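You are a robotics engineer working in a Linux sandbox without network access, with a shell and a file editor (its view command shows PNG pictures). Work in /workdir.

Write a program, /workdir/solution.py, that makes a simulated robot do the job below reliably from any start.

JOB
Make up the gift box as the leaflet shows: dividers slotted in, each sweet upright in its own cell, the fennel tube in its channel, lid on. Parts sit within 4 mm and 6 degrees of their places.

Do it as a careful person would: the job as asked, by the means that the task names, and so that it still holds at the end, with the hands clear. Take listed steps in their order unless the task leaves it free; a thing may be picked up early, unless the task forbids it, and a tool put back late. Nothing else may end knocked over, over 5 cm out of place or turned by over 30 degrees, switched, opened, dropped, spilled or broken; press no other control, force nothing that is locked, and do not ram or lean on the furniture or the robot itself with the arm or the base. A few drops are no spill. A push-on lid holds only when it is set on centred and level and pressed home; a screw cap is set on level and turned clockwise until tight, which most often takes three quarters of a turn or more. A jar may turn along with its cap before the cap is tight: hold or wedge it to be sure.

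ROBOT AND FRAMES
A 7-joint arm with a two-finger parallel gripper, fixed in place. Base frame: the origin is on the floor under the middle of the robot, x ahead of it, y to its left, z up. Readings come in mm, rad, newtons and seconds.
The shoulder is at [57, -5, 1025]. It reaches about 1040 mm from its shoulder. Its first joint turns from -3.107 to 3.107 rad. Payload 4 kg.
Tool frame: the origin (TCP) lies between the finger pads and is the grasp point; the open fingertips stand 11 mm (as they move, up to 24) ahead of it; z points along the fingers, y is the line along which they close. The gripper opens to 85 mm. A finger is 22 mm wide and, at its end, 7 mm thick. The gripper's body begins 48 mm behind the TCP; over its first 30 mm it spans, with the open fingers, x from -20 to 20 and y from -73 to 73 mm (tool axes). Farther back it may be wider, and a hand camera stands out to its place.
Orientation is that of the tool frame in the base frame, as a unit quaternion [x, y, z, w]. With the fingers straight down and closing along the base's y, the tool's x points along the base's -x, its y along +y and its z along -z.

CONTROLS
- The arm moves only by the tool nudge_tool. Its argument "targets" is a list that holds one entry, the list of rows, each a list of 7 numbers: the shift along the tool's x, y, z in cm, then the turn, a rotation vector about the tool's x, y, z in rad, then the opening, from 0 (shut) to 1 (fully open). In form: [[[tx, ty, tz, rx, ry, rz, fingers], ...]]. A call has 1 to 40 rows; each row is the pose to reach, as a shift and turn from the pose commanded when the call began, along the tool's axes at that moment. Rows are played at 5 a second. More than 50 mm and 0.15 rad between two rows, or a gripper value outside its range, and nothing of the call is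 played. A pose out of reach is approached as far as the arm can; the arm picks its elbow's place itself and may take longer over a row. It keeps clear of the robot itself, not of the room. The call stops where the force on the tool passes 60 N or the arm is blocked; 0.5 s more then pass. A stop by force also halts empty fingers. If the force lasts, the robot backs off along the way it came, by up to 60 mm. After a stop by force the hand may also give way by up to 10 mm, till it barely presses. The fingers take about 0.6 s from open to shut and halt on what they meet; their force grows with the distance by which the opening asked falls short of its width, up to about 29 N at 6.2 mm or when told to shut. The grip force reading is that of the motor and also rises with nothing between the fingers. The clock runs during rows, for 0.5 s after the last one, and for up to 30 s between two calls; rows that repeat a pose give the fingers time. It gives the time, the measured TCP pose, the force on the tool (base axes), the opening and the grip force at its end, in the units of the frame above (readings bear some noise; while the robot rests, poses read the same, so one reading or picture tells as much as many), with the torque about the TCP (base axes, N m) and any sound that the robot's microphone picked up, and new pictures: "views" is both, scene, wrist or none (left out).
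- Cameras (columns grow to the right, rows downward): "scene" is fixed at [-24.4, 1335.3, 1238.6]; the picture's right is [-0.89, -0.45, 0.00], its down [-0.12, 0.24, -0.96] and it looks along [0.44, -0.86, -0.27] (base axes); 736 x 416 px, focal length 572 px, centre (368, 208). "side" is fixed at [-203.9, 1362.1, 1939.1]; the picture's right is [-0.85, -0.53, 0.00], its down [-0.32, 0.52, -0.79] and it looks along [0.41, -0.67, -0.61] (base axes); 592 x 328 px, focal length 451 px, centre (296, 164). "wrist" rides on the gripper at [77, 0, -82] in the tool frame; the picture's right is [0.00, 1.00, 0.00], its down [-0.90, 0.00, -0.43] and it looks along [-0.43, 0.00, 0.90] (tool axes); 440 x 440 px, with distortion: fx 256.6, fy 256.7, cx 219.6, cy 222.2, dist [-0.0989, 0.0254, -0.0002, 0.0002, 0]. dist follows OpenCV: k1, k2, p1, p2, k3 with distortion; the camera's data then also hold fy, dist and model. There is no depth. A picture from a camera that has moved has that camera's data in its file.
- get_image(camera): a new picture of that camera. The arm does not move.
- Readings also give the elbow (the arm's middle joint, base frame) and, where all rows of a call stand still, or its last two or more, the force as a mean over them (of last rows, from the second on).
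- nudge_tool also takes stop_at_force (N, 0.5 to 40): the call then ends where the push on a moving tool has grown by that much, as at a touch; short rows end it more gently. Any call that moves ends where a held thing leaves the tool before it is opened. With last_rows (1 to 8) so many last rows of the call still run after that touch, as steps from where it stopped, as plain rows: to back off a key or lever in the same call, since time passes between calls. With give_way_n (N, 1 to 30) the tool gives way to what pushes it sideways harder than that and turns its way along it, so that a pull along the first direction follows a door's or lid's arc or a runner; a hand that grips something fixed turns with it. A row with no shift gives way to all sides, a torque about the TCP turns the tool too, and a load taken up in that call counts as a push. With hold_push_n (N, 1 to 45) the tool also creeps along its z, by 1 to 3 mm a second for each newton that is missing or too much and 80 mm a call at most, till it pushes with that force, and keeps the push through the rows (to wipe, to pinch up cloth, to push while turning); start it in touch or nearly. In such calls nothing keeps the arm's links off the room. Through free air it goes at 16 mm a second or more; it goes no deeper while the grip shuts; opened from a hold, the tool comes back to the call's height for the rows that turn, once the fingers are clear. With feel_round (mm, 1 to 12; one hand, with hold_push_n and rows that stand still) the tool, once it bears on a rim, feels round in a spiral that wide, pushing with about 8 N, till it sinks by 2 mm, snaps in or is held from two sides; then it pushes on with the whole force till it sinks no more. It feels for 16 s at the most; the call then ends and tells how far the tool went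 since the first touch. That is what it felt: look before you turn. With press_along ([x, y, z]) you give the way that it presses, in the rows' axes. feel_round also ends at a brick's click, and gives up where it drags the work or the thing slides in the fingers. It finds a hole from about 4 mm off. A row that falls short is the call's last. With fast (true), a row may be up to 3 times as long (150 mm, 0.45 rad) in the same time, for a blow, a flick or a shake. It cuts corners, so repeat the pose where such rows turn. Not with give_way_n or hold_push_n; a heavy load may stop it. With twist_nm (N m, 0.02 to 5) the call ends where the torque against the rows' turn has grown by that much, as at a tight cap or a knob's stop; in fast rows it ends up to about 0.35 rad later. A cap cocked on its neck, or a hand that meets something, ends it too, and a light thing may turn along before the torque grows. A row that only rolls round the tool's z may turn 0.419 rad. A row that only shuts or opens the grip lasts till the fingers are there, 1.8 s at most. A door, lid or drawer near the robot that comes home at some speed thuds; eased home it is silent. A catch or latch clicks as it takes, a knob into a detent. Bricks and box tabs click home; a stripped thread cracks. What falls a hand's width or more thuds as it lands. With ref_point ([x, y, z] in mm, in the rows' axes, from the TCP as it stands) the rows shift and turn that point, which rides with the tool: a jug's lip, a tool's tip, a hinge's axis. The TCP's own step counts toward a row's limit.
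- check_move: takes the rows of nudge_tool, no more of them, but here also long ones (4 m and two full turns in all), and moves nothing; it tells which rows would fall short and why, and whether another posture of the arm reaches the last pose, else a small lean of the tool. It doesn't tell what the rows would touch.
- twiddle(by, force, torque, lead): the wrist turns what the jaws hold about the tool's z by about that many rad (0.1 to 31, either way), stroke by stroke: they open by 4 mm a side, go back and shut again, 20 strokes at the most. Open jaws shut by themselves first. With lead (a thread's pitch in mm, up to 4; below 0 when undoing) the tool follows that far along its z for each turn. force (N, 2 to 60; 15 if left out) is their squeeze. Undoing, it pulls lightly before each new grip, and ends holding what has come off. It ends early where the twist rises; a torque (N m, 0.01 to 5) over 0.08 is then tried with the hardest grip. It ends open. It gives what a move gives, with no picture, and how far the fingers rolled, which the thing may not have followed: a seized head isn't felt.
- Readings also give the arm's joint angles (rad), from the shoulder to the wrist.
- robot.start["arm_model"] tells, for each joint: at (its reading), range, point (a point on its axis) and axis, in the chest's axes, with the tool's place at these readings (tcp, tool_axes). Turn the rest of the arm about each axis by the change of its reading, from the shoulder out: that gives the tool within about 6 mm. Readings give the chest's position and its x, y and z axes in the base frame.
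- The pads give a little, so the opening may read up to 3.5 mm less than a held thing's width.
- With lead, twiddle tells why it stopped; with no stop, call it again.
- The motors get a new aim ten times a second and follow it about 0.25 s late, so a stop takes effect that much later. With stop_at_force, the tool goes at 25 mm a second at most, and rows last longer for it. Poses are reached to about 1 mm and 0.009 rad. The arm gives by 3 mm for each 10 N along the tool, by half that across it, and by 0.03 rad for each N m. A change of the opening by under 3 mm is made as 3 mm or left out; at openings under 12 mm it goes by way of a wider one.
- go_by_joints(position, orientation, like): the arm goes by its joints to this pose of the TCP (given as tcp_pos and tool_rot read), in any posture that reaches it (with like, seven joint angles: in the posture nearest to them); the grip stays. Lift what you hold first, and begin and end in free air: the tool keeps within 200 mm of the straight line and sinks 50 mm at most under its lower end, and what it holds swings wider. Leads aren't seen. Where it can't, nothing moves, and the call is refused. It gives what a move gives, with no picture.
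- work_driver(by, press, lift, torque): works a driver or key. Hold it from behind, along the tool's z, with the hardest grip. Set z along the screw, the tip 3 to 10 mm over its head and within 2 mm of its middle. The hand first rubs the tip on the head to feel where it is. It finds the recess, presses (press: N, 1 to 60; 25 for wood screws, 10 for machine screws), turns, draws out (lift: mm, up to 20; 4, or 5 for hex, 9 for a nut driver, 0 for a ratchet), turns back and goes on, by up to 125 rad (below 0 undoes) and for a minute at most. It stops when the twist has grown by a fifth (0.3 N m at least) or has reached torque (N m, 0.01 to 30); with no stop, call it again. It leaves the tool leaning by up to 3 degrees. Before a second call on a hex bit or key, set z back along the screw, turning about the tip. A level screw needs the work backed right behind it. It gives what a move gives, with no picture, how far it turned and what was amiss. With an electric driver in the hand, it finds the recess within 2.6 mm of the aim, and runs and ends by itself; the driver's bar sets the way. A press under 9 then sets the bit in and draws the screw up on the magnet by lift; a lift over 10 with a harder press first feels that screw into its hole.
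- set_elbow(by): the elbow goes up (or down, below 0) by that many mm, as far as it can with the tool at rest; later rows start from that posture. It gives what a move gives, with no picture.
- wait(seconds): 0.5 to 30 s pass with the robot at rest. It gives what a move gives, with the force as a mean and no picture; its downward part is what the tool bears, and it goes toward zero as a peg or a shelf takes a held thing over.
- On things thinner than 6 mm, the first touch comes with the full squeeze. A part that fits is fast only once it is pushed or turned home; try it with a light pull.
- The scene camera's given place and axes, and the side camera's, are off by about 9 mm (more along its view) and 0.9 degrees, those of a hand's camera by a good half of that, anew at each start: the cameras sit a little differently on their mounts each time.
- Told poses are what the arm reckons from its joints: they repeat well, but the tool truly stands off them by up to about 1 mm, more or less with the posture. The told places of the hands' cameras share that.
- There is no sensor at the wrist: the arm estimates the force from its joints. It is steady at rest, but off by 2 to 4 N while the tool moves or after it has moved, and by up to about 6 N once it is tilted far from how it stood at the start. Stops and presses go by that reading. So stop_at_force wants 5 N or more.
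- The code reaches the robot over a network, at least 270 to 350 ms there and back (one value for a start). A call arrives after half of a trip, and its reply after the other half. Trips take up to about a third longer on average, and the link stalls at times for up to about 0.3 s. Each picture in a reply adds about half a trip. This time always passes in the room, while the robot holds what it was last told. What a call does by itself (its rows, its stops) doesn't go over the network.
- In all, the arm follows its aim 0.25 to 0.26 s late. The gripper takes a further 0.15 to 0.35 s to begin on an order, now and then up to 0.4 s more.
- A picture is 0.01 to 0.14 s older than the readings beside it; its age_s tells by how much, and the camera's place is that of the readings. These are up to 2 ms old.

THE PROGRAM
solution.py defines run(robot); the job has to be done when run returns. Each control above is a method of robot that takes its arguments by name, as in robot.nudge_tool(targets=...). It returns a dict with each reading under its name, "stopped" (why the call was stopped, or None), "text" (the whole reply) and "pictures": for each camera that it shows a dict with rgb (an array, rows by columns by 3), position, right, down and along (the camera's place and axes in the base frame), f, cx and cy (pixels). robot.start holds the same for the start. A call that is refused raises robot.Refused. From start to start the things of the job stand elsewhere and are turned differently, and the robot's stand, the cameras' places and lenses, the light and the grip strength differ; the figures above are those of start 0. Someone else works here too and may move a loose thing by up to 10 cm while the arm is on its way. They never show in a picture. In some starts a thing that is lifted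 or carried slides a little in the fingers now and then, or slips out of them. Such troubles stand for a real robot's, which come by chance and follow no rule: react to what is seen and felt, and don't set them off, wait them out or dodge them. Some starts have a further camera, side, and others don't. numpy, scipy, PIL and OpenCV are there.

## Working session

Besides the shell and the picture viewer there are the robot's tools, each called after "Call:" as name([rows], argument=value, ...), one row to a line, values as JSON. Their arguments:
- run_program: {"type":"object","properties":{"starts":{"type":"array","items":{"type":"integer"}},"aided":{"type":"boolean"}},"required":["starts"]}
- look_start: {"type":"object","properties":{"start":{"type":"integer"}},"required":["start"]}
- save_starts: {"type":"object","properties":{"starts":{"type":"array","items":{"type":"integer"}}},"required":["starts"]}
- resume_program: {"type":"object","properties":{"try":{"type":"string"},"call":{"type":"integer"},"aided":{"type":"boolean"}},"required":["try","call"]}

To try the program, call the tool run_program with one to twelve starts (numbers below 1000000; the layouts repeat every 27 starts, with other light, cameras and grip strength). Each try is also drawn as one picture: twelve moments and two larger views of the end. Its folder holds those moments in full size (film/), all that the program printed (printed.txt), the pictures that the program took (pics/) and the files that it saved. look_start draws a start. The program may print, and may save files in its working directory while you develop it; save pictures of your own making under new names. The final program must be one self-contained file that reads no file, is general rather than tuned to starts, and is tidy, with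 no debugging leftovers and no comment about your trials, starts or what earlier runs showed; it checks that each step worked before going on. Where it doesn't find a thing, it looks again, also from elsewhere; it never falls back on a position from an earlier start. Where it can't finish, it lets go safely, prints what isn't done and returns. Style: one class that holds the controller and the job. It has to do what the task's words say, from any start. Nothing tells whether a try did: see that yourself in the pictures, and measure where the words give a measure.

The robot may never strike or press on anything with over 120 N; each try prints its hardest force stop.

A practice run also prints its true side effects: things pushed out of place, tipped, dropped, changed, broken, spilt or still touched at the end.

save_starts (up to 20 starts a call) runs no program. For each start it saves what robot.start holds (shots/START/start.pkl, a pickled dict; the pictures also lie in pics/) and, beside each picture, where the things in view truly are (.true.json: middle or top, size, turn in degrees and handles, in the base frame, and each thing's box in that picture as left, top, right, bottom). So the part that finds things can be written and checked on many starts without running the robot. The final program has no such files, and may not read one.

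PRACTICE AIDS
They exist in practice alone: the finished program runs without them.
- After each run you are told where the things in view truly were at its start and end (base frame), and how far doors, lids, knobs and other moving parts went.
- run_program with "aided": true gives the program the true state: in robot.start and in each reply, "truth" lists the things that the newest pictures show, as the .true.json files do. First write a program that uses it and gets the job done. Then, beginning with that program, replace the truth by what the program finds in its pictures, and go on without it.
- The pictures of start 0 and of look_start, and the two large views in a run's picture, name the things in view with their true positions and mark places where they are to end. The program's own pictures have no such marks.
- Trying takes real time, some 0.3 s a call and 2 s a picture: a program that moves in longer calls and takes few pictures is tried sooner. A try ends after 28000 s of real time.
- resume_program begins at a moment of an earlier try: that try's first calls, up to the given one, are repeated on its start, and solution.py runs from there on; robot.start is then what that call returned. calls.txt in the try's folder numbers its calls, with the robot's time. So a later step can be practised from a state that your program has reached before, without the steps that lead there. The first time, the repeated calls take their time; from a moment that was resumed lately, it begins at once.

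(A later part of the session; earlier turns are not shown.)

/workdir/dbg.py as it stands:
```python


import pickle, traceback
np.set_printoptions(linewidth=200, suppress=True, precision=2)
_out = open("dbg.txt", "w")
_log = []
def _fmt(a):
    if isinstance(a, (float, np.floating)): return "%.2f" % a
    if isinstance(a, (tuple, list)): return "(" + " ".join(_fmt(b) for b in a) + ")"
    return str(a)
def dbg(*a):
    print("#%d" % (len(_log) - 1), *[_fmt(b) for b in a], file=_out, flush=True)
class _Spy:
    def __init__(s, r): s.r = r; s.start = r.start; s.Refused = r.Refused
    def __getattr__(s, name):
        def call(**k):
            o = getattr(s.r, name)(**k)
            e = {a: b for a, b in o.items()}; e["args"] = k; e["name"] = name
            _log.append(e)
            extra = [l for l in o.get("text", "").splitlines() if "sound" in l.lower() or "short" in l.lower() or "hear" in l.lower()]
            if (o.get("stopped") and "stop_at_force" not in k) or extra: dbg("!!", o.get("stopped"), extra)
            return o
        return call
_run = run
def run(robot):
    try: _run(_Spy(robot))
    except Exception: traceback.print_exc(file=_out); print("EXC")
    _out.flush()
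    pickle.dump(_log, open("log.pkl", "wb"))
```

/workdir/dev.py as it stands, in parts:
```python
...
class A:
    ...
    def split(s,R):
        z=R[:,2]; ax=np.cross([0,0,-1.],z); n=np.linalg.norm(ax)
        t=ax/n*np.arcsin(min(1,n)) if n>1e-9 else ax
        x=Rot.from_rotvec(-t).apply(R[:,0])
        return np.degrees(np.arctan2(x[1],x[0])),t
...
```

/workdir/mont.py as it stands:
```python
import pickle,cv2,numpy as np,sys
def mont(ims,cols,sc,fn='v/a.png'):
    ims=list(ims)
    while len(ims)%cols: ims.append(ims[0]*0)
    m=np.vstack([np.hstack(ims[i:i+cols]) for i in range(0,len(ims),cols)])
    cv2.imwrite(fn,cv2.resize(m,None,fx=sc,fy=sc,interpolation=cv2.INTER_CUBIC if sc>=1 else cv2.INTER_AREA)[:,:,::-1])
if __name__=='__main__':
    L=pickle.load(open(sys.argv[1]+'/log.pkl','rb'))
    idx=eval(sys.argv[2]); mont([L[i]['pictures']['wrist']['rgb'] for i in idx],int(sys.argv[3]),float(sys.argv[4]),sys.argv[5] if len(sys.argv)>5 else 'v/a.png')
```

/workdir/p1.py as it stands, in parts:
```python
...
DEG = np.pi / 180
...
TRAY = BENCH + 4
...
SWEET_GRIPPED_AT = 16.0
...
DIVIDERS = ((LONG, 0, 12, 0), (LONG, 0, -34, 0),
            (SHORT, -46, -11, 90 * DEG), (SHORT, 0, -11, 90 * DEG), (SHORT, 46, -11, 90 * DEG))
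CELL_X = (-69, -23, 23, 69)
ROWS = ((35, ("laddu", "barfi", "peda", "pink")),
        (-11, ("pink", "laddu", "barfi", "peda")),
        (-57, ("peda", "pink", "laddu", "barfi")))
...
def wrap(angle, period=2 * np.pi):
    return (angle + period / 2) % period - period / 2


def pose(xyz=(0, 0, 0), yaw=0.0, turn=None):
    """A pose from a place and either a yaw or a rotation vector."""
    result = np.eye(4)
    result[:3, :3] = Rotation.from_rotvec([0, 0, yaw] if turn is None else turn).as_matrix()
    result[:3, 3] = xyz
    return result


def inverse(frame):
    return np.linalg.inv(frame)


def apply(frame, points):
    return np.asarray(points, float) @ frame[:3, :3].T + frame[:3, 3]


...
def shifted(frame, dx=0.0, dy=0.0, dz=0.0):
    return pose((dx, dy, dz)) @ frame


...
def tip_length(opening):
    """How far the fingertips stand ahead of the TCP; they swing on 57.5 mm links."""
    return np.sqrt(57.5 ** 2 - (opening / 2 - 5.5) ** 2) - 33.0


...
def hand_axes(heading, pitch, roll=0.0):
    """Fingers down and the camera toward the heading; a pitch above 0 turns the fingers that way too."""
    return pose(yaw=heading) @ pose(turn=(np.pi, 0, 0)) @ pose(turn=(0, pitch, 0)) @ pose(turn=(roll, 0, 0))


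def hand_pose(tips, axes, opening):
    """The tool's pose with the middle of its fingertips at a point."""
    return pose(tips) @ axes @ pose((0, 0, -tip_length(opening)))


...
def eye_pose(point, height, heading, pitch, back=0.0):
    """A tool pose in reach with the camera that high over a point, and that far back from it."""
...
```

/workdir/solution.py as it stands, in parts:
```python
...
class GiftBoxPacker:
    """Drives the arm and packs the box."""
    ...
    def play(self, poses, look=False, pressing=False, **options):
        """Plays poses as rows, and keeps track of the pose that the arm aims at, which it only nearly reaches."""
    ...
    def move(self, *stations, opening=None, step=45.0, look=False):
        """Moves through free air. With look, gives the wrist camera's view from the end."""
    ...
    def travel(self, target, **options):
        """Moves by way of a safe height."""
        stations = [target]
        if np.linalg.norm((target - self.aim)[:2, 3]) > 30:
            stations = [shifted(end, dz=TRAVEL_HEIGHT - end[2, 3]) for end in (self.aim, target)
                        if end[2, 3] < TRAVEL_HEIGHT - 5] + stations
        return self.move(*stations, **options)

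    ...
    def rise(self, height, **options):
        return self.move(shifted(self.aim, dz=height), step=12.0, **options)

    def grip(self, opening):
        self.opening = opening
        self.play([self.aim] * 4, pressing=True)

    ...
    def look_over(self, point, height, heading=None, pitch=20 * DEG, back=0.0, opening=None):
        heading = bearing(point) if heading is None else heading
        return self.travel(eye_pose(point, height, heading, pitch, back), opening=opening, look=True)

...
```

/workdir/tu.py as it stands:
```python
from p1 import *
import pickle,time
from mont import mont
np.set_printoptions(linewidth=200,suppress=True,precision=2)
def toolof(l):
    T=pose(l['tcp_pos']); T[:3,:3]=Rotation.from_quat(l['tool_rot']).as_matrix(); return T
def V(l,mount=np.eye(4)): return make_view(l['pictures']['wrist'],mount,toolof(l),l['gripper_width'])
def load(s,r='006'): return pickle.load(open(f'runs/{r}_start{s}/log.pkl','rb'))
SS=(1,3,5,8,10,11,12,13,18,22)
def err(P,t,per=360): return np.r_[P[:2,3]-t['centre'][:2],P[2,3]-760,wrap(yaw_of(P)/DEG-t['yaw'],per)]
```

Call:
run_program(starts=[0,8,10,13,22,23], aided=true)

```text
start 0: the program ran to its end; ended at 728 s after 275 calls; force stops 0; side effects: none; picture: runs/009_start0/film.png
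truly, at the start (base frame, mm): open gift box middle [680.0, 167.0, 777.0], turned -128.0 degrees; long divider middle [605.0, 422.0, 778.0], turned 0.0 degrees; long divider middle [605.0, 397.0, 778.0], turned 0.0 degrees; short divider middle [605.0, 372.0, 778.0], turned 0.0 degrees; short divider middle [605.0, 347.0, 778.0], turned 0.0 degrees; short divider middle [605.0, 322.0, 778.0], turned 0.0 degrees; gift box lid middle [649.0, 563.0, 786.0], turned 175.0 degrees; orange laddu middle [541.0, -57.0, 778.0], turned -80.0 degrees; orange laddu middle [552.0, -120.0, 778.0], turned -80.0 degrees; orange laddu middle [565.0, -203.0, 778.0], turned 177.0 degrees; pistachio barfi middle [592.0, -47.0, 778.0], turned -80.0 degrees; pistachio barfi middle [603.0, -110.0, 778.0], turned -80.0 degrees; pistachio barfi middle [615.0, -173.0, 778.0], turned -80.0 degrees; brown peda middle [643.0, -38.0, 778.0], turned -80.0 degrees; brown peda middle [654.0, -101.0, 778.0], turned -80.0 degrees; brown peda middle [666.0, -164.0, 778.0], turned -80.0 degrees
truly, at the end (base frame, mm): open gift box middle [630.0, 138.0, 777.0], turned -128.0 degrees; long divider middle [639.0, 131.0, 774.0], turned 52.0 degrees; long divider middle [603.0, 160.0, 774.0], turned 52.0 degrees; short divider middle [650.0, 182.0, 774.0], turned -38.0 degrees; short divider middle [621.0, 145.0, 774.0], turned -38.0 degrees; short divider middle [592.0, 109.0, 774.0], turned -38.0 degrees; gift box lid middle [628.0, 138.0, 797.0], turned -128.0 degrees; orange laddu middle [699.0, 170.0, 778.0], turned -24.0 degrees; orange laddu middle [519.0, 70.0, 777.0], turned -16.0 degrees; orange laddu middle [565.0, -203.0, 778.0], turned 177.0 degrees; pistachio barfi middle [606.0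, 128.0, 778.0], turned -39.0 degrees; pistachio barfi middle [671.0, 135.0, 778.0], turned -39.0 degrees; pistachio barfi middle [542.0, 123.0, 778.0], turned -39.0 degrees; brown peda middle [643.0, 99.0, 778.0], turned -29.0 degrees; brown peda middle [580.0, 94.0, 778.0], turned -14.0 degrees; brown peda middle [628.0, 228.0, 778.0], turned -14.0 degrees

start 8: the program ran to its end; ended at 684 s after 267 calls; force stops 0; side effects: none; picture: runs/009_start8/film.png
truly, at the start (base frame, mm): open gift box middle [727.0, 141.0, 777.0], turned 115.0 degrees; long divider middle [657.0, 420.0, 778.0], turned 1.0 degrees; long divider middle [657.0, 395.0, 778.0], turned 1.0 degrees; short divider middle [657.0, 370.0, 778.0], turned 1.0 degrees; short divider middle [658.0, 345.0, 778.0], turned 1.0 degrees; short divider middle [658.0, 320.0, 778.0], turned 1.0 degrees; gift box lid middle [674.0, 603.0, 786.0], turned 22.0 degrees; orange laddu middle [594.0, -58.0, 778.0], turned -91.0 degrees; orange laddu middle [592.0, -122.0, 778.0], turned -91.0 degrees; orange laddu middle [591.0, -186.0, 778.0], turned -91.0 degrees; pistachio barfi middle [646.0, -59.0, 778.0], turned -91.0 degrees; pistachio barfi middle [644.0, -123.0, 778.0], turned -91.0 degrees; pistachio barfi middle [643.0, -187.0, 778.0], turned -91.0 degrees; brown peda middle [698.0, -60.0, 778.0], turned -91.0 degrees; brown peda middle [696.0, -124.0, 778.0], turned -91.0 degrees; brown peda middle [695.0, -188.0, 778.0], turned -91.0 degrees
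truly, at the end (base frame, mm): open gift box middle [727.0, 142.0, 777.0], turned 115.0 degrees; long divider middle [716.0, 137.0, 774.0], turned -65.0 degrees; long divider middle [758.0, 156.0, 774.0], turned -65.0 degrees; short divider middle [737.0, 147.0, 774.0], turned 25.0 degrees; short divider middle [756.0, 104.0, 774.0], turned 25.0 degrees; short divider middle [718.0, 188.0, 774.0], turned 24.0 degrees; gift box lid middle [726.0, 142.0, 797.0], turned -65.0 degrees; orange laddu middle [724.0, 66.0, 778.0], turned -151.0 degrees; orange laddu middle [745.0, 125.0, 778.0], turned -55.0 degrees; orange laddu middle [769.0, 186.0, 778.0], turned -52.0 degrees; pistachio barfi middle [704.0, 106.0, 778.0], turned -65.0 degrees; pistachio barfi middle [727.0, 166.0, 778.0], turned -66.0 degrees; pistachio barfi middle [751.0, 228.0, 778.0], turned -65.0 degrees; brown peda middle [686.0, 148.0, 778.0], turned -55.0 degrees; brown peda middle [709.0, 210.0, 778.0], turned -144.0 degrees; brown peda middle [808.0, 104.0, 778.0], turned -45.0 degrees

start 10: the program ran to its end; ended at 711 s after 257 calls; force stops 0; side effects: none; picture: runs/009_start10/film.png
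truly, at the start (base frame, mm): open gift box middle [545.0, 98.0, 777.0], turned 68.0 degrees; long divider middle [520.0, 370.0, 778.0], turned 0.0 degrees; long divider middle [520.0, 345.0, 778.0], turned 0.0 degrees; short divider middle [520.0, 320.0, 778.0], turned 0.0 degrees; short divider middle [520.0, 295.0, 778.0], turned 0.0 degrees; short divider middle [520.0, 270.0, 778.0], turned 0.0 degrees; gift box lid middle [545.0, 536.0, 786.0], turned 16.0 degrees; orange laddu middle [446.0, -134.0, 778.0], turned -85.0 degrees; orange laddu middle [452.0, -198.0, 778.0], turned -85.0 degrees; orange laddu middle [457.0, -261.0, 778.0], turned -85.0 degrees; pistachio barfi middle [498.0, -129.0, 778.0], turned -85.0 degrees; pistachio barfi middle [504.0, -193.0, 778.0], turned -85.0 degrees; pistachio barfi middle [509.0, -257.0, 778.0], turned -85.0 degrees; brown peda middle [550.0, -125.0, 778.0], turned -85.0 degrees; brown peda middle [555.0, -189.0, 778.0], turned -85.0 degrees; brown peda middle [561.0, -252.0, 778.0], turned -85.0 degrees
truly, at the end (base frame, mm): open gift box middle [546.0, 99.0, 777.0], turned 67.0 degrees; long divider middle [577.0, 86.0, 774.0], turned 67.0 degrees; long divider middle [535.0, 103.0, 774.0], turned 68.0 degrees; short divider middle [556.0, 95.0, 774.0], turned -23.0 degrees; short divider middle [538.0, 52.0, 774.0], turned -23.0 degrees; short divider middle [574.0, 137.0, 774.0], turned -23.0 degrees; gift box lid middle [546.0, 98.0, 797.0], turned 67.0 degrees; orange laddu middle [487.0, 46.0, 778.0], turned 2.0 degrees; orange laddu middle [547.0, 73.0, 778.0], turned -79.0 degrees; orange laddu middle [606.0, 99.0, 778.0], turned -71.0 degrees; pistachio barfi middle [505.0, 91.0, 778.0],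 turned -113.0 degrees; pistachio barfi middle [565.0, 116.0, 778.0], turned -114.0 degrees; pistachio barfi middle [625.0, 141.0, 778.0], turned -112.0 degrees; brown peda middle [522.0, 134.0, 778.0], turned -99.0 degrees; brown peda middle [584.0, 158.0, 778.0], turned -4.0 degrees; brown peda middle [572.0, 13.0, 778.0], turned -82.0 degrees

start 13: the program ran to its end; ended at 687 s after 262 calls; force stops 0; side effects: none; picture: runs/009_start13/film.png
truly, at the start (base frame, mm): open gift box middle [589.0, 186.0, 777.0], turned 121.0 degrees; long divider middle [560.0, 458.0, 778.0], turned 7.0 degrees; long divider middle [563.0, 433.0, 778.0], turned 7.0 degrees; short divider middle [566.0, 408.0, 778.0], turned 7.0 degrees; short divider middle [569.0, 383.0, 778.0], turned 7.0 degrees; short divider middle [571.0, 358.0, 778.0], turned 7.0 degrees; gift box lid middle [552.0, 640.0, 786.0], turned 107.0 degrees; orange laddu middle [447.0, -8.0, 778.0], turned -88.0 degrees; orange laddu middle [449.0, -72.0, 778.0], turned -88.0 degrees; orange laddu middle [451.0, -136.0, 778.0], turned -88.0 degrees; pistachio barfi middle [499.0, -6.0, 778.0], turned -88.0 degrees; pistachio barfi middle [501.0, -70.0, 778.0], turned -88.0 degrees; pistachio barfi middle [503.0, -134.0, 778.0], turned -88.0 degrees; brown peda middle [551.0, -5.0, 778.0], turned -88.0 degrees; brown peda middle [553.0, -69.0, 778.0], turned -88.0 degrees; brown peda middle [555.0, -133.0, 778.0], turned -88.0 degrees
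truly, at the end (base frame, mm): open gift box middle [591.0, 186.0, 777.0], turned 121.0 degrees; long divider middle [581.0, 180.0, 774.0], turned -59.0 degrees; long divider middle [620.0, 204.0, 774.0], turned -59.0 degrees; short divider middle [601.0, 193.0, 774.0], turned 31.0 degrees; short divider middle [625.0, 153.0, 774.0], turned 31.0 degrees; short divider middle [577.0, 231.0, 774.0], turned 31.0 degrees; gift box lid middle [590.0, 185.0, 797.0], turned 121.0 degrees; orange laddu middle [597.0, 108.0, 778.0], turned -149.0 degrees; orange laddu middle [628.0, 235.0, 778.0], turned -41.0 degrees; orange laddu middle [612.0, 171.0, 778.0], turned -43.0 degrees; pistachio barfi middle [572.0, 147.0, 778.0], turned -58.0 degrees; pistachio barfi middle [588.0, 211.0, 778.0], turned -58.0 degrees; pistachio barfi middle [603.0, 274.0, 778.0], turned -58.0 degrees; brown peda middle [549.0, 187.0, 778.0], turned -53.0 degrees; brown peda middle [565.0, 251.0, 778.0], turned -134.0 degrees; brown peda middle [676.0, 156.0, 778.0], turned -42.0 degrees

start 22: the program ran to its end; ended at 721 s after 272 calls; force stops 0; side effects: none; picture: runs/009_start22/film.png
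truly, at the start (base frame, mm): open gift box middle [721.0, 197.0, 777.0], turned 157.0 degrees; long divider middle [663.0, 464.0, 778.0], turned 0.0 degrees; long divider middle [663.0, 439.0, 778.0], turned 0.0 degrees; short divider middle [663.0, 414.0, 778.0], turned 0.0 degrees; short divider middle [662.0, 389.0, 778.0], turned 0.0 degrees; short divider middle [662.0, 364.0, 778.0], turned 0.0 degrees; gift box lid middle [696.0, 613.0, 786.0], turned -79.0 degrees; orange laddu middle [598.0, -3.0, 778.0], turned -88.0 degrees; orange laddu middle [600.0, -67.0, 778.0], turned -88.0 degrees; orange laddu middle [602.0, -131.0, 778.0], turned -88.0 degrees; pistachio barfi middle [650.0, -1.0, 778.0], turned -88.0 degrees; pistachio barfi middle [652.0, -65.0, 778.0], turned -88.0 degrees; pistachio barfi middle [654.0, -129.0, 778.0], turned -88.0 degrees; brown peda middle [702.0, 1.0, 778.0], turned -88.0 degrees; brown peda middle [704.0, -63.0, 778.0], turned -88.0 degrees; brown peda middle [706.0, -127.0, 778.0], turned -88.0 degrees
truly, at the end (base frame, mm): open gift box middle [724.0, 199.0, 777.0], turned 157.0 degrees; long divider middle [719.0, 188.0, 774.0], turned -23.0 degrees; long divider middle [737.0, 230.0, 774.0], turned -23.0 degrees; short divider middle [728.0, 208.0, 774.0], turned 67.0 degrees; short divider middle [771.0, 191.0, 774.0], turned 67.0 degrees; short divider middle [686.0, 226.0, 774.0], turned 67.0 degrees; gift box lid middle [723.0, 200.0, 797.0], turned -23.0 degrees; orange laddu middle [749.0, 200.0, 778.0], turned -115.0 degrees; orange laddu middle [724.0, 260.0, 778.0], turned -14.0 degrees; orange laddu middle [772.0, 140.0, 778.0], turned -99.0 degrees; pistachio barfi middle [707.0, 218.0, 778.0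], turned -114.0 degrees; pistachio barfi middle [682.0, 278.0, 778.0], turned -21.0 degrees; pistachio barfi middle [731.0, 157.0, 778.0], turned -112.0 degrees; brown peda middle [663.0, 236.0, 778.0], turned -115.0 degrees; brown peda middle [810.0, 224.0, 778.0], turned -105.0 degrees; brown peda middle [689.0, 175.0, 778.0], turned -105.0 degrees

start 23: the program ran to its end; ended at 699 s after 261 calls; force stops 0; side effects: none; picture: runs/009_start23/film.png
truly, at the start (base frame, mm): open gift box middle [689.0, 241.0, 777.0], turned -111.0 degrees; long divider middle [606.0, 502.0, 778.0], turned -2.0 degrees; long divider middle [605.0, 477.0, 778.0], turned -2.0 degrees; short divider middle [605.0, 452.0, 778.0], turned -2.0 degrees; short divider middle [604.0, 427.0, 778.0], turned -2.0 degrees; short divider middle [603.0, 402.0, 778.0], turned -2.0 degrees; gift box lid middle [613.0, 666.0, 786.0], turned 103.0 degrees; orange laddu middle [550.0, 52.0, 778.0], turned -92.0 degrees; orange laddu middle [549.0, -12.0, 778.0], turned -92.0 degrees; orange laddu middle [546.0, -96.0, 778.0], turned -102.0 degrees; pistachio barfi middle [602.0, 50.0, 778.0], turned -92.0 degrees; pistachio barfi middle [601.0, -14.0, 778.0], turned -92.0 degrees; pistachio barfi middle [599.0, -78.0, 778.0], turned -92.0 degrees; brown peda middle [654.0, 49.0, 778.0], turned -92.0 degrees; brown peda middle [653.0, -15.0, 778.0], turned -92.0 degrees; brown peda middle [651.0, -79.0, 778.0], turned -92.0 degrees
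truly, at the end (base frame, mm): open gift box middle [694.0, 243.0, 777.0], turned -110.0 degrees; long divider middle [662.0, 255.0, 774.0], turned 70.0 degrees; long divider middle [705.0, 239.0, 774.0], turned 70.0 degrees; short divider middle [683.0, 247.0, 774.0], turned -21.0 degrees; short divider middle [700.0, 290.0, 774.0], turned -20.0 degrees; short divider middle [668.0, 203.0, 774.0], turned -21.0 degrees; gift box lid middle [692.0, 243.0, 797.0], turned 70.0 degrees; orange laddu middle [750.0, 293.0, 778.0], turned -34.0 degrees; orange laddu middle [692.0, 268.0, 778.0], turned -119.0 degrees; orange laddu middle [633.0, 241.0, 778.0], turned -113.0 degrees; pistachio barfi middle [674.0, 225.0, 778.0], turned -110.0 degrees; pistachio barfi middle [735.0, 252.0, 778.0], turned -111.0 degrees; pistachio barfi middle [615.0, 198.0, 778.0], turned -112.0 degrees; brown peda middle [660.0, 180.0, 778.0], turned -27.0 degrees; brown peda middle [719.0, 209.0, 778.0], turned -118.0 degrees; brown peda middle [665.0, 327.0, 778.0], turned -47.0 degrees
```

```bash
cd /workdir && grep -h -e hard -e pull -e '!!' -e grasp runs/009_start{8,23}/dbg.txt | cut -c1-150; tail -qn1 runs/009_start*/dbg.txt; echo; grep -v -e trace -e '  grip' runs/009_start0/dbg.txt | awk -F'[# ]' '$2>85' | grep -v track | cut -c1-110 | head -75
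```

```text
#251   grasp 3.22 32.00 30.00
#259   hard [ 0.77  0.75 -1.89] (-10.60 -4.60 28.10) None (stopped text time tcp_pos tool_rot ft_force ft_torque gripper_width finger_force joint angl
#260   hard [ 7.27  1.05 -3.19] (-19.20 -1.30 43.70) None
#261   pull [ 7.87  0.45 -2.59] (4.00 3.10 25.60) (760.00 795.00)
#264 !! stopped in row 4: the held thing left the tool; the commanded pose is now the measured one ()
#208 !! stopped in row 4: the held thing left the tool; the commanded pose is now the measured one ()
#245   grasp 2.17 30.00 310.00
#253   hard [ 0.98  0.45 -1.96] (-13.70 -5.60 28.40) None (stopped text time tcp_pos tool_rot ft_force ft_torque gripper_width finger_force joint angl
#254   hard [ 6.38  2.65 -2.26] (-18.00 -7.30 39.70) None
#255   pull [ 7.18  2.95 -2.06] (1.20 0.90 21.90) (760.00 795.00)
#258 !! stopped in row 4: the held thing left the tool; the commanded pose is now the measured one ()
#274   placed ([-0.32 -1.1  37.56] [ 0.09 -0.25 -0.02] 110)
#256   placed ([ 0.08 -1.   36.8 ] [ 0.17 -0.    0.02] 107)
#261   placed ([-0.2  -1.03 37.49] [0.2  0.24 0.29] 108)
#271   placed ([ 0.48 -2.71 37.39] [0.12 0.12 0.01] 110)
#260   placed ([-2.6   2.8  37.18] [-0.01 -0.11  0.29] 111)
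#266   placed ([ 0.43  1.03 37.87] [0.2  0.15 0.04] 108)

#88   placed ([ 45.96 -11.    24.  ] (-68.63 67.24) 1.00)
#89 find a laddu 0.94 [539.61 -54.14] 0.00
#90 sweet laddu [540.33 -56.88 764.  ] 27.07 3 -2.93 12.00
#93 !! stopped in row 4: the held thing left the tool; the commanded pose is now the measured one ()
#95   held [0.5  1.06 0.  ] 33.70 2.90
#96   set True drop 6.54 left -0.02 (0.50 -0.10 0.50) None
#99   placed ([2.2 0.1] 6.35)
#100 find a barfi 0.97 [ 604.11 -109.64] 0.00
#101 sweet barfi [ 603.24 -110.98  764.  ] 10.97 4 10.97 12.00
#106 !! stopped in row 4: the held thing left the tool; the commanded pose is now the measured one ()
#110   held [-1.37  0.62 -0.  ] 34.40 4.30
#111   set True drop 6.54 left -0.12 (-0.50 0.20 -1.10) None
#114   placed ([-0.53  0.39] 1.54)
#115 find a peda 0.96 [643.11 -36.14] 0.00
#116 sweet peda [642.86 -37.73 764.  ] 17.68 4 2.68 12.00
#121   held [-1.18  0.51 -0.  ] 34.40 5.00
#122   set True drop 6.54 left -0.32 (0.30 -0.10 -0.60) None
#125   placed ([0.11 0.67] -42.73)
#126 find a pink 0.99 [704.61 -90.14] 0.00
#127 sweet pink [705.62 -92.45 764.  ] 24.28 3 -5.72 12.00
#132   held [-1.15  0.92 -0.  ] 34.00 4.30
#133   set True drop 6.54 left -0.22 (-0.90 -1.10 1.00) None
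#136   placed ([2.24 0.4 ] 43.56)
#137 find a pink 0.99 [ 716.61 -153.14] 0.00
#138 sweet pink [ 717.02 -155.24  764.  ] 21.85 1 -8.15 12.00
#143   held [-0.56  0.95  0.  ] 33.70 5.40
#144   set True drop 6.54 left -0.22 (-0.60 -0.40 1.40) None
#147   placed ([ 1.01 -0.28] -0.93)
#148 find a laddu 0.00 [ 716.61 -153.14] 0.00
#152 find a laddu 0.94 [ 551.62 -116.96] 0.00
#153 sweet laddu [ 551.9  -120.15  764.  ] 26.18 0 -18.82 12.00
#157 !! stopped in row 4: the held thing left the tool; the commanded pose is now the measured one ()
#159   held None 31.80 0.00
#160   set True drop 6.54 left 0.38 (-0.50 -0.90 0.20) None
#163   placed None
#164 find a barfi 0.97 [592.12 -47.96] 0.00
#165 sweet barfi [591.58 -48.11 764.  ] 10.81 0 10.81 12.00
#170   held [-0.9   0.36  0.  ] 34.40 4.00
#171   set True drop 6.54 left -0.12 (-0.10 0.10 0.90) None
#174   placed ([-0.15 -0.61] -1.19)
#175 find a peda 0.84 [ 656.62 -100.46] 0.00
#176 sweet peda [ 654.23 -100.7   764.  ] 15.59 2 -14.41 12.00
#181   held [ 0.22  0.52 -0.  ] 34.40 4.40
#182   set True drop 6.54 left -0.22 (0.60 0.00 0.20) None
#185   placed ([-2.35 -0.85] -14.89)
#186 find a peda 0.77 [ 665.62 -161.96] 0.00
#187 sweet peda [ 665.52 -163.76  764.  ] 15.50 1 -14.50 12.00
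#192 !! stopped in row 4: the held thing left the tool; the commanded pose is now the measured one ()
#194   held [-0.75  0.68  0.  ] 34.40 3.40
#195   set False drop 17.54 left -0.12 (-0.30 0.60 -0.60) None
#198   placed ([-0.74 -0.38] -3.54)
#199 find a pink 0.69 [689.62 -34.46] 0.00
#203 find a pink 1.00 [692.91 -27.57] 0.00
#204 sweet pink [694.04 -29.34 764.  ] 8.86 0 -6.14 12.00
#209   held [ 1.83 -1.03  0.01] 34.40 5.30
#210   set True drop 6.54 left -0.02 (-1.60 0.20 0.80) None
#213   placed ([-0.17  0.53] -14.93)
#214 find a laddu 0.00 [692.91 -27.57] 0.00
#218 find a laddu 0.94 [ 548.93 -121.24] 0.00
#219 sweet laddu [ 550.37 -124.16  764.  ] 24.90 2 -20.10 12.00
#222 !! stopped in row 4: the held thing left the tool; the commanded pose is now the measured one ()
#228 !! stopped in row 7: the held thing left the tool; the commanded pose is now the measured one ()
#229   held None 31.80 0.10
#230   set True drop 6.54 left 0.28 (-0.10 -0.20 0.70) None
#233   placed None
#234 find a barfi 0.96 [ 616.43 -172.24] 0.00
#235 sweet barfi [ 614.55 -174.29  764.  ] 11.05 1 11.05 12.00
#240   held [-0.98  0.4   0.  ] 34.80 5.10
#241   set True drop 17.54 left -0.32 (0.90 -0.30 -0.60) None
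#244   placed ([-1.53 -2.44] -0.57)
#245 find the fennel tube 0.22 [ 742.43 -181.24] 75.00
#249 find the fennel tube 0.85 [747.01 -83.74] 102.00
#250 tube [747.07 -83.71 771.75] 100.52 [-0.  0.  0.]
#252   left 0.09 (0.60 -0.40 0.80) None
#255   held [-4.98  1.41  0.  ] 15.50 17.70
```

```bash
cd /workdir && cat > t.py <<'E'
import re,glob,collections,numpy as np
R=collections.defaultdict(list)
for f in sorted(glob.glob('runs/009_start*/dbg.txt')):
    kind=None
    for l in open(f):
        w=l.split()
        if w[1]=='sweet': kind=w[2]; R[kind].append(f[14:-8]+':')
        if w[1]=='tube': kind=None
        if kind and w[1]=='grip': R[kind][-1]+=' %.1f/%.1f/%.1f'%tuple(map(float,w[2:5]))
        if kind and w[1]=='!!': R[kind][-1]+=' !'
        if kind and w[1]=='held': R[kind][-1]+=' >%.1f/%.1f'%(float(w[-2]),float(w[-1]))
for k in R: print(k,' | '.join(R[k]))
E
python3 t.py; python3 - <<'E'
import pickle
L=pickle.load(open('/workdir/runs/009_start0/log.pkl','rb'))
for i in (155,156,157,158,221,222,223,224,225,226,227,228): print(i,L[i]['tcp_pos'],L[i]['gripper_width'],L[i]['finger_force'],L[i]['stopped'] and L[i]['stopped'][:40],round(L[i]['args']['targets'][0][-1][6]*85,1),len(L[i]['args']['targets'][0]))
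E
```

```text
laddu 0: ! 32.3/37.7/2.3 >33.7/2.9 | 0: 32.3/34.0/3.9 ! >31.8/0.0 | 0: ! 32.3/42.2/0.0 31.2/33.7/8.4 32.3/34.0/3.1 ! >31.8/0.1 | 10: 32.3/34.0/2.4 >34.0/2.7 | 10: 32.3/34.0/4.6 >34.0/4.3 | 10: ! 32.3/33.6/1.2 31.6/33.2/5.3 >33.2/5.6 | 13: ! 32.3/34.0/4.4 >34.0/4.6 | 13: 32.3/33.6/4.4 >33.6/4.4 | 13: ! 32.3/34.0/3.3 >34.0/3.8 | 22: 32.3/33.6/2.3 >33.6/2.1 | 22: ! 32.3/40.4/1.0 31.5/33.6/6.5 >33.6/5.5 | 22: ! 32.3/36.4/2.5 >33.6/4.2 | 23: 32.3/33.7/2.7 >33.7/3.6 | 23: 32.3/33.7/3.0 >33.7/3.1 | 23: ! 32.3/41.9/1.5 31.6/33.7/8.5 32.7/34.0/3.6 >34.0/3.8 | 8: 32.3/34.0/5.1 >34.0/4.8 | 8: 32.3/33.7/3.0 >33.7/3.4 | 8: 32.3/33.7/3.0 >33.7/3.4
barfi 0: 32.3/34.8/7.8 ! 33.2/34.8/0.5 32.3/34.4/4.8 >34.4/4.3 | 0: 32.3/34.4/4.3 >34.4/4.0 | 0: 32.3/34.8/4.8 >34.8/5.1 | 10: 32.3/34.4/3.5 >34.4/3.5 | 10: 32.3/34.8/4.3 >34.8/4.3 | 10: 32.3/34.4/5.8 >34.4/6.1 | 13: 32.3/34.8/6.8 >34.8/7.2 | 13: 32.3/34.8/7.6 33.1/34.8/4.6 >34.8/5.2 | 13: 32.3/34.8/6.6 >34.8/7.2 | 22: 32.3/34.8/10.1 33.8/34.8/2.5 >34.8/2.5 | 22: 32.3/34.4/8.5 33.4/34.4/2.2 >34.4/1.7 | 22: 32.3/34.8/9.4 33.6/34.4/2.2 >34.4/2.5 | 23: 32.3/34.4/4.9 >34.4/5.3 | 23: 32.3/34.4/6.6 >34.4/6.2 | 23: 32.3/34.7/5.4 >34.7/5.7 | 8: 32.3/34.3/5.2 >34.3/5.1 | 8: 32.3/34.6/5.5 >34.6/5.3 | 8: 32.3/34.6/7.2 33.0/34.6/4.2 >34.6/4.2
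peda 0: 32.3/34.4/4.8 >34.4/5.0 | 0: 32.3/34.4/4.3 >34.4/4.4 | 0: 32.3/34.4/7.6 ! 33.1/34.4/2.4 >34.4/3.4 | 10: 32.3/34.0/4.5 >34.0/4.6 | 10: 32.3/34.4/2.8 >34.4/3.4 | 10: 32.3/34.4/3.9 >34.4/4.1 | 13: 32.3/34.4/5.4 >34.4/5.5 | 13: 32.3/34.0/4.3 >34.0/4.4 | 13: 32.3/34.4/5.9 >34.4/5.9 | 22: 32.3/34.4/10.4 33.9/34.4/1.7 33.2/34.4/2.7 >34.4/3.6 | 22: 32.3/34.4/10.5 33.9/34.4/2.2 >34.4/2.6 | 22: 32.3/34.0/7.2 33.0/34.0/2.4 >34.0/2.3 | 23: 32.3/34.4/7.2 33.0/34.4/5.2 >34.4/4.3 | 23: 32.3/34.4/6.0 >34.4/5.7 | 23: 32.3/34.4/6.5 >34.4/6.0 | 8: 32.3/34.0/4.5 >34.0/4.0 | 8: 32.3/34.0/4.7 >34.0/4.6 | 8: 32.3/34.6/5.0 >34.6/5.2
pink 0: 32.3/34.0/4.0 >34.0/4.3 | 0: 32.3/34.4/6.4 >33.7/5.4 | 0: 32.3/34.4/4.4 >34.4/5.3 | 10: 32.3/34.0/3.1 >34.0/3.8 | 10: 32.3/34.4/5.6 >34.4/5.7 | 10: 32.3/34.0/4.5 >34.0/4.6 | 13: 32.3/34.0/4.8 >34.0/4.3 | 13: 32.3/34.0/4.7 >34.0/4.5 | 13: 32.3/34.4/7.5 33.1/34.4/1.8 32.5/34.4/6.0 >34.4/6.4 | 22: 32.3/34.0/4.9 >34.0/4.6 | 22: 32.3/34.0/7.7 33.2/34.0/2.1 >34.0/2.0 | 22: 32.3/33.6/6.7 >33.6/6.7 | 23: 32.3/34.4/5.7 >34.4/5.6 | 23: 32.3/34.4/6.7 >34.4/6.5 | 23: 32.3/34.0/5.4 >34.0/5.4 | 8: 32.3/34.3/5.0 >34.3/5.3 | 8: 32.3/32.3/0.0 31.2/31.4/0.0 30.2/30.0/0.1 29.2/29.0/0.1 | 8: 32.3/34.6/5.7 >34.6/6.0 | 8: 32.3/34.3/4.9 >34.3/4.9
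155 [547.3, -118.8, 802.5] 44.0 0.0 None 44.0 8
156 [547.2, -118.8, 802.6] 34.0 3.9 None 32.3 4
157 [547.7, -118.3, 837.5] 31.8 0.1 stopped in row 4: the held thing left th 32.3 4
158 [547.2, -118.3, 837.7] 31.8 0.0 None 32.3 5
221 [546.6, -122.6, 802.8] 44.8 0.0 None 44.0 9
222 [546.1, -123.1, 803.0] 42.2 0.0 stopped in row 4: the held thing left th 32.3 4
223 [546.1, -123.1, 803.0] 39.6 0.1 None 39.3 4
224 [546.0, -123.2, 802.9] 33.7 8.4 None 31.2 4
225 [546.0, -123.1, 803.0] 38.9 0.0 None 38.2 4
226 [546.0, -123.2, 803.0] 34.0 3.1 None 32.3 4
227 [546.0, -123.3, 838.4] 34.0 4.4 None 32.3 4
228 [560.6, 83.9, 875.1] 31.8 0.0 stopped in row 7: the held thing left th 32.3 11
```

```bash
cd /workdir && cat > x.py <<'E'

def _exp(self):
    self.move(eye_pose((540,-110,760),390,0,25*DEG),look=True)
    T=self.reply['truth']
    S=[t for t in T if 'laddu' in t['name'] or 'barfi' in t['name'] or 'peda' in t['name']]
    def at(t,h): return hand_pose((*t['centre'][:2],TRAY+h),hand_axes(0,12*DEG),34.5)
    for t,hs in ((S[0],(7,10,13,16,18)),(S[1],(16,16)),(S[3],(10,16,19)),(S[6],(10,16,19))):
        self.travel(at(t,45),opening=44.)
        for h in hs:
            self.move(at(t,h),step=8); self.grip(32.3); a=(self.width,self.reply['finger_force'],self.reply['stopped'] is not None)
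            up=shifted(at(t,h),dz=12)
            ok=self.play([up]*2+[shifted(up,dy=8),up,shifted(up,dy=8),up,shifted(up,dx=8),up,up])
            dbg(t['name'],h,a,ok,self.width,self.reply['finger_force'])
            self.move(at(t,h),step=4); self.grip(44)
        self.rise(35)
    for t,ask in ((S[2],30.5),(S[4],28),(S[7],0)):
        self.travel(at(t,45),opening=44.)
        self.move(at(t,13),step=8)
        for a in (32.3,40,ask,ask,40,32.3,44):
            self.grip(a); dbg(t['name'],a,self.width,self.reply['finger_force'])
        self.rise(35)
    self.look_over(S[4]['centre'],170,0,opening=85.)
    dbg([t['size'] for t in self.reply['truth'] if t['size'][0]<50])
GiftBoxPacker.run=_exp
E
cat p1.py p2.py x.py dbg.py > solution.py
```

```text
(no output)
```

Call:
run_program(starts=[6], aided=true)

```text
start 6: the program ran to its end; ended at 216 s after 105 calls; force stops 0; side effects: none; picture: runs/010_start6/film.png
truly, at the start (base frame, mm): open gift box middle [602.0, 78.0, 777.0], turned 5.0 degrees; long divider middle [614.0, 358.0, 778.0], turned 2.0 degrees; long divider middle [615.0, 333.0, 778.0], turned 2.0 degrees; short divider middle [616.0, 308.0, 778.0], turned 2.0 degrees; short divider middle [617.0, 283.0, 778.0], turned 2.0 degrees; short divider middle [618.0, 258.0, 778.0], turned 2.0 degrees; gift box lid middle [608.0, 481.0, 786.0], turned -88.0 degrees; orange laddu middle [502.0, -92.0, 778.0], turned -96.0 degrees; orange laddu middle [495.0, -156.0, 778.0], turned -96.0 degrees; orange laddu middle [488.0, -219.0, 778.0], turned -96.0 degrees; pistachio barfi middle [553.0, -98.0, 778.0], turned -96.0 degrees; pistachio barfi middle [547.0, -161.0, 778.0], turned -96.0 degrees; pistachio barfi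 middle [540.0, -225.0, 778.0], turned -96.0 degrees; brown peda middle [605.0, -103.0, 778.0], turned -96.0 degrees; brown peda middle [598.0, -167.0, 778.0], turned -96.0 degrees; brown peda middle [591.0, -230.0, 778.0], turned -96.0 degrees
truly, at the end (base frame, mm): open gift box middle [602.0, 78.0, 777.0], turned 5.0 degrees; long divider middle [614.0, 358.0, 778.0], turned 2.0 degrees; long divider middle [615.0, 333.0, 778.0], turned 2.0 degrees; short divider middle [616.0, 308.0, 778.0], turned 2.0 degrees; short divider middle [617.0, 283.0, 778.0], turned 2.0 degrees; short divider middle [618.0, 258.0, 778.0], turned 2.0 degrees; gift box lid middle [608.0, 481.0, 786.0], turned -88.0 degrees; orange laddu middle [501.0, -92.0, 778.0], turned -97.0 degrees; orange laddu middle [496.0, -156.0, 778.0], turned -96.0 degrees; orange laddu middle [488.0, -219.0, 778.0], turned -96.0 degrees; pistachio barfi middle [554.0, -98.0, 778.0], turned -97.0 degrees; pistachio barfi middle [547.0, -160.0, 778.0], turned -96.0 degrees; pistachio barfi middle [540.0, -225.0, 778.0], turned -96.0 degrees; brown peda middle [605.0, -103.0, 778.0], turned -96.0 degrees; brown peda middle [598.0, -167.0, 778.0], turned -96.0 degrees; brown peda middle [591.0, -230.0, 778.0], turned -96.0 degrees
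```

```bash
cd /workdir && cut -c1-200 runs/010_start6/dbg.txt; python3 mont.py runs/010_start6 "[-1]" 1 1.6
```

```text
#4 orange laddu 7 (35.30 4.40 False) True 35.30 5.10
#9 orange laddu 10 (34.60 6.70 False) True 34.60 6.60
#14 orange laddu 13 (34.60 5.10 False) True 34.60 4.80
#19 orange laddu 16 (33.90 3.60 False) True 33.90 3.50
#23 !! stopped in row 4: the held thing left the tool; the commanded pose is now the measured one ()
#24 orange laddu 18 (41.60 0.00 True) True 33.60 1.20
#31 orange laddu 16 (33.90 3.70 False) True 33.90 4.10
#36 orange laddu 16 (33.90 3.60 False) True 33.90 3.90
#43 pistachio barfi 10 (35.70 9.20 False) True 35.70 9.00
#48 pistachio barfi 16 (34.30 6.80 False) True 34.30 6.10
#53 pistachio barfi 19 (33.20 0.90 False) True 33.20 1.00
#60 brown peda 10 (35.70 7.00 False) True 35.70 7.50
#65 brown peda 16 (34.30 6.80 False) True 34.30 6.30
#70 brown peda 19 (33.60 1.10 False) True 33.60 1.90
#76 orange laddu 32.30 34.60 4.20
#77 orange laddu 40 39.90 0.10
#78 orange laddu 30.50 34.30 9.90
#79 orange laddu 30.50 34.30 9.10
#80 orange laddu 40 40.20 0.10
#81 orange laddu 32.30 34.60 3.70
#82 orange laddu 44 44.40 0.10
#86 pistachio barfi 32.30 35.30 7.40
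#87 pistachio barfi 40 40.20 0.20
#88 pistachio barfi 28 35.30 24.10
#89 pistachio barfi 28 35.30 24.10
#90 pistachio barfi 40 39.90 0.00
#91 pistachio barfi 32.30 35.30 7.10
#92 pistachio barfi 44 43.80 0.10
#96 brown peda 32.30 35.30 9.20
#97 brown peda 40 40.90 0.10
#98 brown peda 0 35.30 24.80
#99 brown peda 0 35.30 24.90
#100 brown peda 40 39.90 0.10
#101 brown peda 32.30 35.30 7.80
#102 brown peda 44 43.80 0.10
#104 ((36.00 35.00 28.00) (36.00 35.00 28.00) (36.00 35.00 28.00) (36.00 35.00 28.00) (36.00 35.00 28.00) (36.00 35.00 28.00) (36.00 35.00 28.00) (36.00 35.00 28.00) (36.00 35.00 28.00))
```

View /workdir/v/a.png

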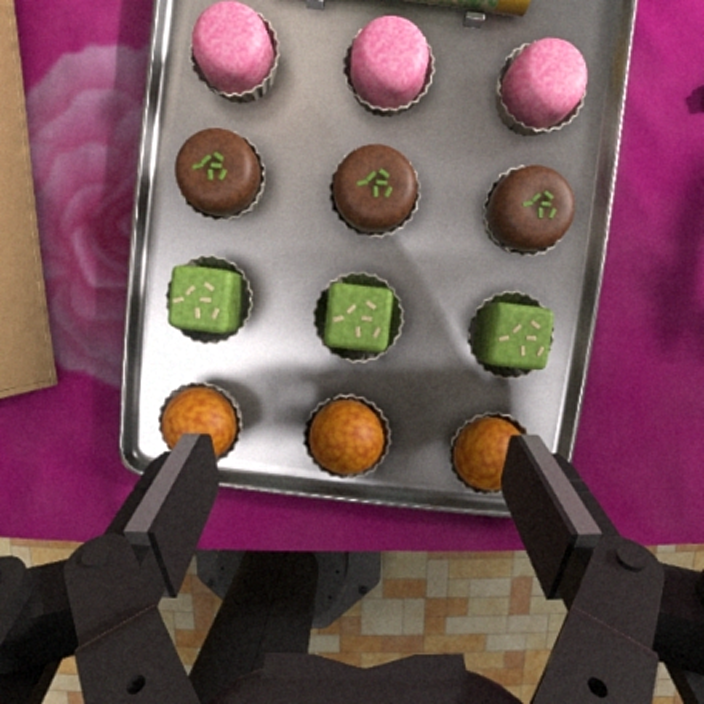

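```bash
cd /workdir && cat > ev.py <<'E'
"""Compact judgement of aided runs from the truth in their logs."""
from tu import *
import sys,glob
NAME={'orange laddu':'laddu','pistachio barfi':'barfi','brown peda':'peda'}
def judge(d):
    L=pickle.load(open(d+'/log.pkl','rb')); Ts=[l['truth'] for l in L if l.get('truth')]
    if not Ts: return 'no truth'
    T=Ts[-1]; b=[t for t in T if t['name']=='open gift box'][0]; B=inverse(pose((*b['centre'][:2],760),b['yaw']*DEG)); o=[]; worst=0
    for t in T:
        p=apply(B,t['centre']); n=t['name']
        if n in NAME:
            e=min(np.hypot(p[0]-x,p[1]-y) for y,ks in ROWS for x,k in zip(CELL_X,ks) if k==NAME[n]); worst=max(worst,e)
            o.append('%.1f'%e+('(%d)'%wrap(t['yaw']-b['yaw'],90) if 'barfi' in n else '')+('T%d'%t['tilt'] if t['tilt']>2 else '')+('Z%d'%p[2] if abs(p[2]-18)>1 else ''))
        elif 'divider' in n:
            e=min(np.hypot(p[0]-x,p[1]-y) for l,x,y,_ in DIVIDERS if l==t['size'][0])
            if e>2 or abs(p[2]-14)>1 or t['tilt']>1: o.append('DIV %.1f z%d t%d'%(e,p[2],t['tilt']))
        elif 'lid' in n: o.append('lid %.1f z%d t%d y%d'%(np.hypot(*p[:2]),p[2],t['tilt'],wrap(t['yaw']-b['yaw'],180)))
        elif 'box' not in n: o.append('%s %s'%(n,p.round(1)))
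    return ' '.join(o)
if __name__=='__main__':
    for d in sorted(glob.glob('runs/%s_start*'%sys.argv[1])): print(d[14:],judge(d))
E
python3 ev.py 009; python3 - <<'E'
import pickle
L=pickle.load(open('/workdir/runs/009_start0/log.pkl','rb'))
print([t for t in L[-1]['truth'] if 'laddu' in t['name']]); print(len(L[-1]['truth']), L[233]['pictures'].keys())
E
python3 mont.py runs/009_start0 "[233,247,259]" 3 1.0
```

```text
0 lid 2.0 z37 t0 y0 1.3 99.6T75 358.0 1.8(-1) 0.9(-1) 4.3(-1) 0.8 3.8 0.7
10 lid 1.0 z37 t0 y0 3.2 0.5 1.8 0.5(0) 0.2(-1) 0.9(1) 0.8 0.9 0.5
13 lid 1.4 z37 t0 y0 0.9 0.1 1.0 1.5(1) 0.7(1) 1.4(1) 0.7 0.2 0.6
22 lid 1.4 z36 t0 y0 0.5 1.2 1.8 0.2(-1) 0.9(2) 0.9(1) 1.8 0.6 0.8
23 lid 2.0 z37 t0 y0 2.9 0.6 0.4 1.8(0) 0.7(-1) 1.9(-2) 1.9 0.4 1.0
8 lid 1.0 z37 t0 y0 1.4 1.9 0.9 1.1(0) 1.5(-1) 1.6(0) 0.4 1.4 0.5
[{'name': 'orange laddu', 'centre': [699.0, 170.0, 778.0], 'size': [36.0, 35.0, 28.0], 'yaw': -24.0, 'tilt': 0, 'foot_top_z': [764.0, 792.0]}, {'name': 'orange laddu', 'centre': [519.0, 70.0, 777.0], 'size': [36.0, 35.0, 28.0], 'yaw': -16.0, 'tilt': 75, 'foot_top_z': [751.0, 804.0]}, {'name': 'orange laddu', 'centre': [565.0, -203.0, 778.0], 'size': [36.0, 35.0, 28.0], 'yaw': 177.0, 'tilt': 0, 'foot_top_z': [764.0, 792.0]}]
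16 dict_keys(['wrist'])
```

View /workdir/v/a.png

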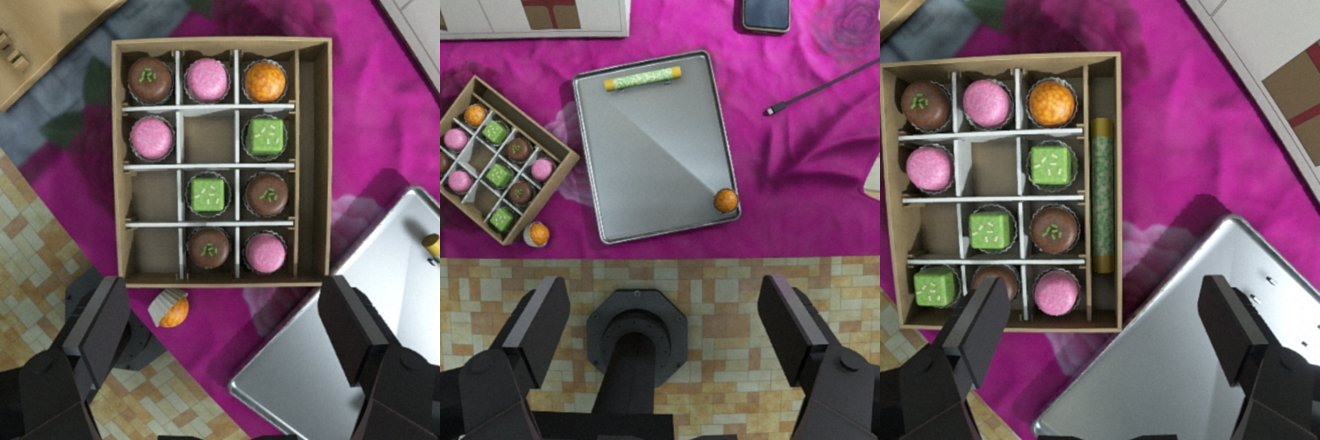

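```bash
cd /workdir && cat > an.py <<'E'
from tu import *
import sys,glob
rows=[]
for d in sorted(glob.glob('runs/%s_start*'%sys.argv[1])):
    L=pickle.load(open(d+'/log.pkl','rb')); kind=None
    for l in open(d+'/dbg.txt'):
        w=l.split()
        if not w or w[0][0]!='#': continue
        i=int(w[0][1:])
        if w[1]=='sweet': kind=w[2]; ip=i
        if w[1]=='tube': kind=None
        if not kind or kind=='pink': continue
        def near(i,p):
            c=[t for t in L[i]['truth'] if kind in t['name']]; return min(c,key=lambda t:np.linalg.norm(np.array(t['centre'])-p))
        if w[1]=='held': ih=i
        if w[1]=='set': ir=i; drop=float(w[4])
        if w[1]=='placed':
            def exp(T): return apply(T,(0,0,tip_length(34.5)))+[0,0,14-SWEET_GRIPPED_AT]
            T=toolof(L[ih]); H=pose(yaw=np.arctan2(T[1,0],T[0,0]))[:3,:3]
            t=near(ih,exp(T)); e1=H.T@(t['centre']-exp(T))
            if np.linalg.norm(e1)>10: continue
            R=toolof(L[ir]); f=near(i,exp(R)); e2=H.T@(f['centre']-exp(R))-e1
            b=[t for t in L[i]['truth'] if t['name']=='open gift box'][0]; B=pose((*b['centre'][:2],760),b['yaw']*DEG)
            c=min((apply(B,(x,y,0)) for x in CELL_X for y,_ in ROWS),key=lambda c:np.linalg.norm((c-exp(R))[:2])); e0=H.T@(exp(R)-c)
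            rows.append([*e0[:2],*e1,*e2[:2],drop,['laddu','barfi','peda'].index(kind)])
            if np.linalg.norm((e0+e1+e2)[:2])>2.2: print(d[14:],i,kind,'aim',e0[:2],'hand',e1,'fall',e2[:2],drop)
R=np.array(rows)
for name,m in (('low',R[:,7]<14),('high',R[:,7]>=14),('laddu',R[:,8]==0),('barfi',R[:,8]==1),('peda',R[:,8]==2)): print(name,m.sum(),R[m,:7].mean(0),R[m,:7].std(0))
E
python3 an.py 009
```

```text
0 185 peda aim [2.76 0.73] hand [ 0.55  0.4  -0.71] fall [-0.55 -0.43] 6.54
0 244 barfi aim [2.16 0.53] hand [0.35 0.1  0.47] fall [-0.3   1.87] 17.54
13 103 barfi aim [-0.5  -0.65] hand [-2.18 -0.03  0.17] fall [-0.07 -0.3 ] 6.54
23 94 laddu aim [-1.31 -0.17] hand [-0.54 -0.22 -0.31] fall [-0.97 -0.26] 6.54
23 177 peda aim [-1.72 -1.54] hand [-0.83 -0.58  0.09] fall [0.53 0.3 ] 6.54
low 40 [ 0.25 -0.29 -0.59  0.02 -0.16 -0.13 -0.02] [1.14 0.91 1.   0.53 0.47 0.75 0.45]
high 12 [ 0.51 -0.3  -0.75  0.18  0.11  0.05  0.17] [1.15 0.76 0.88 0.44 0.36 0.35 0.74]
laddu 16 [ 0.15 -0.19 -0.45  0.07 -0.29 -0.35 -0.14] [1.18 1.06 0.81 0.54 0.45 0.96 0.43]
barfi 18 [ 0.44 -0.41 -0.95  0.11  0.01  0.    0.22] [0.93 0.81 1.23 0.51 0.45 0.4  0.52]
peda 18 [ 0.33 -0.26 -0.45  0.01 -0.03  0.04 -0.02] [1.29 0.72 0.68 0.49 0.42 0.55 0.58]
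```

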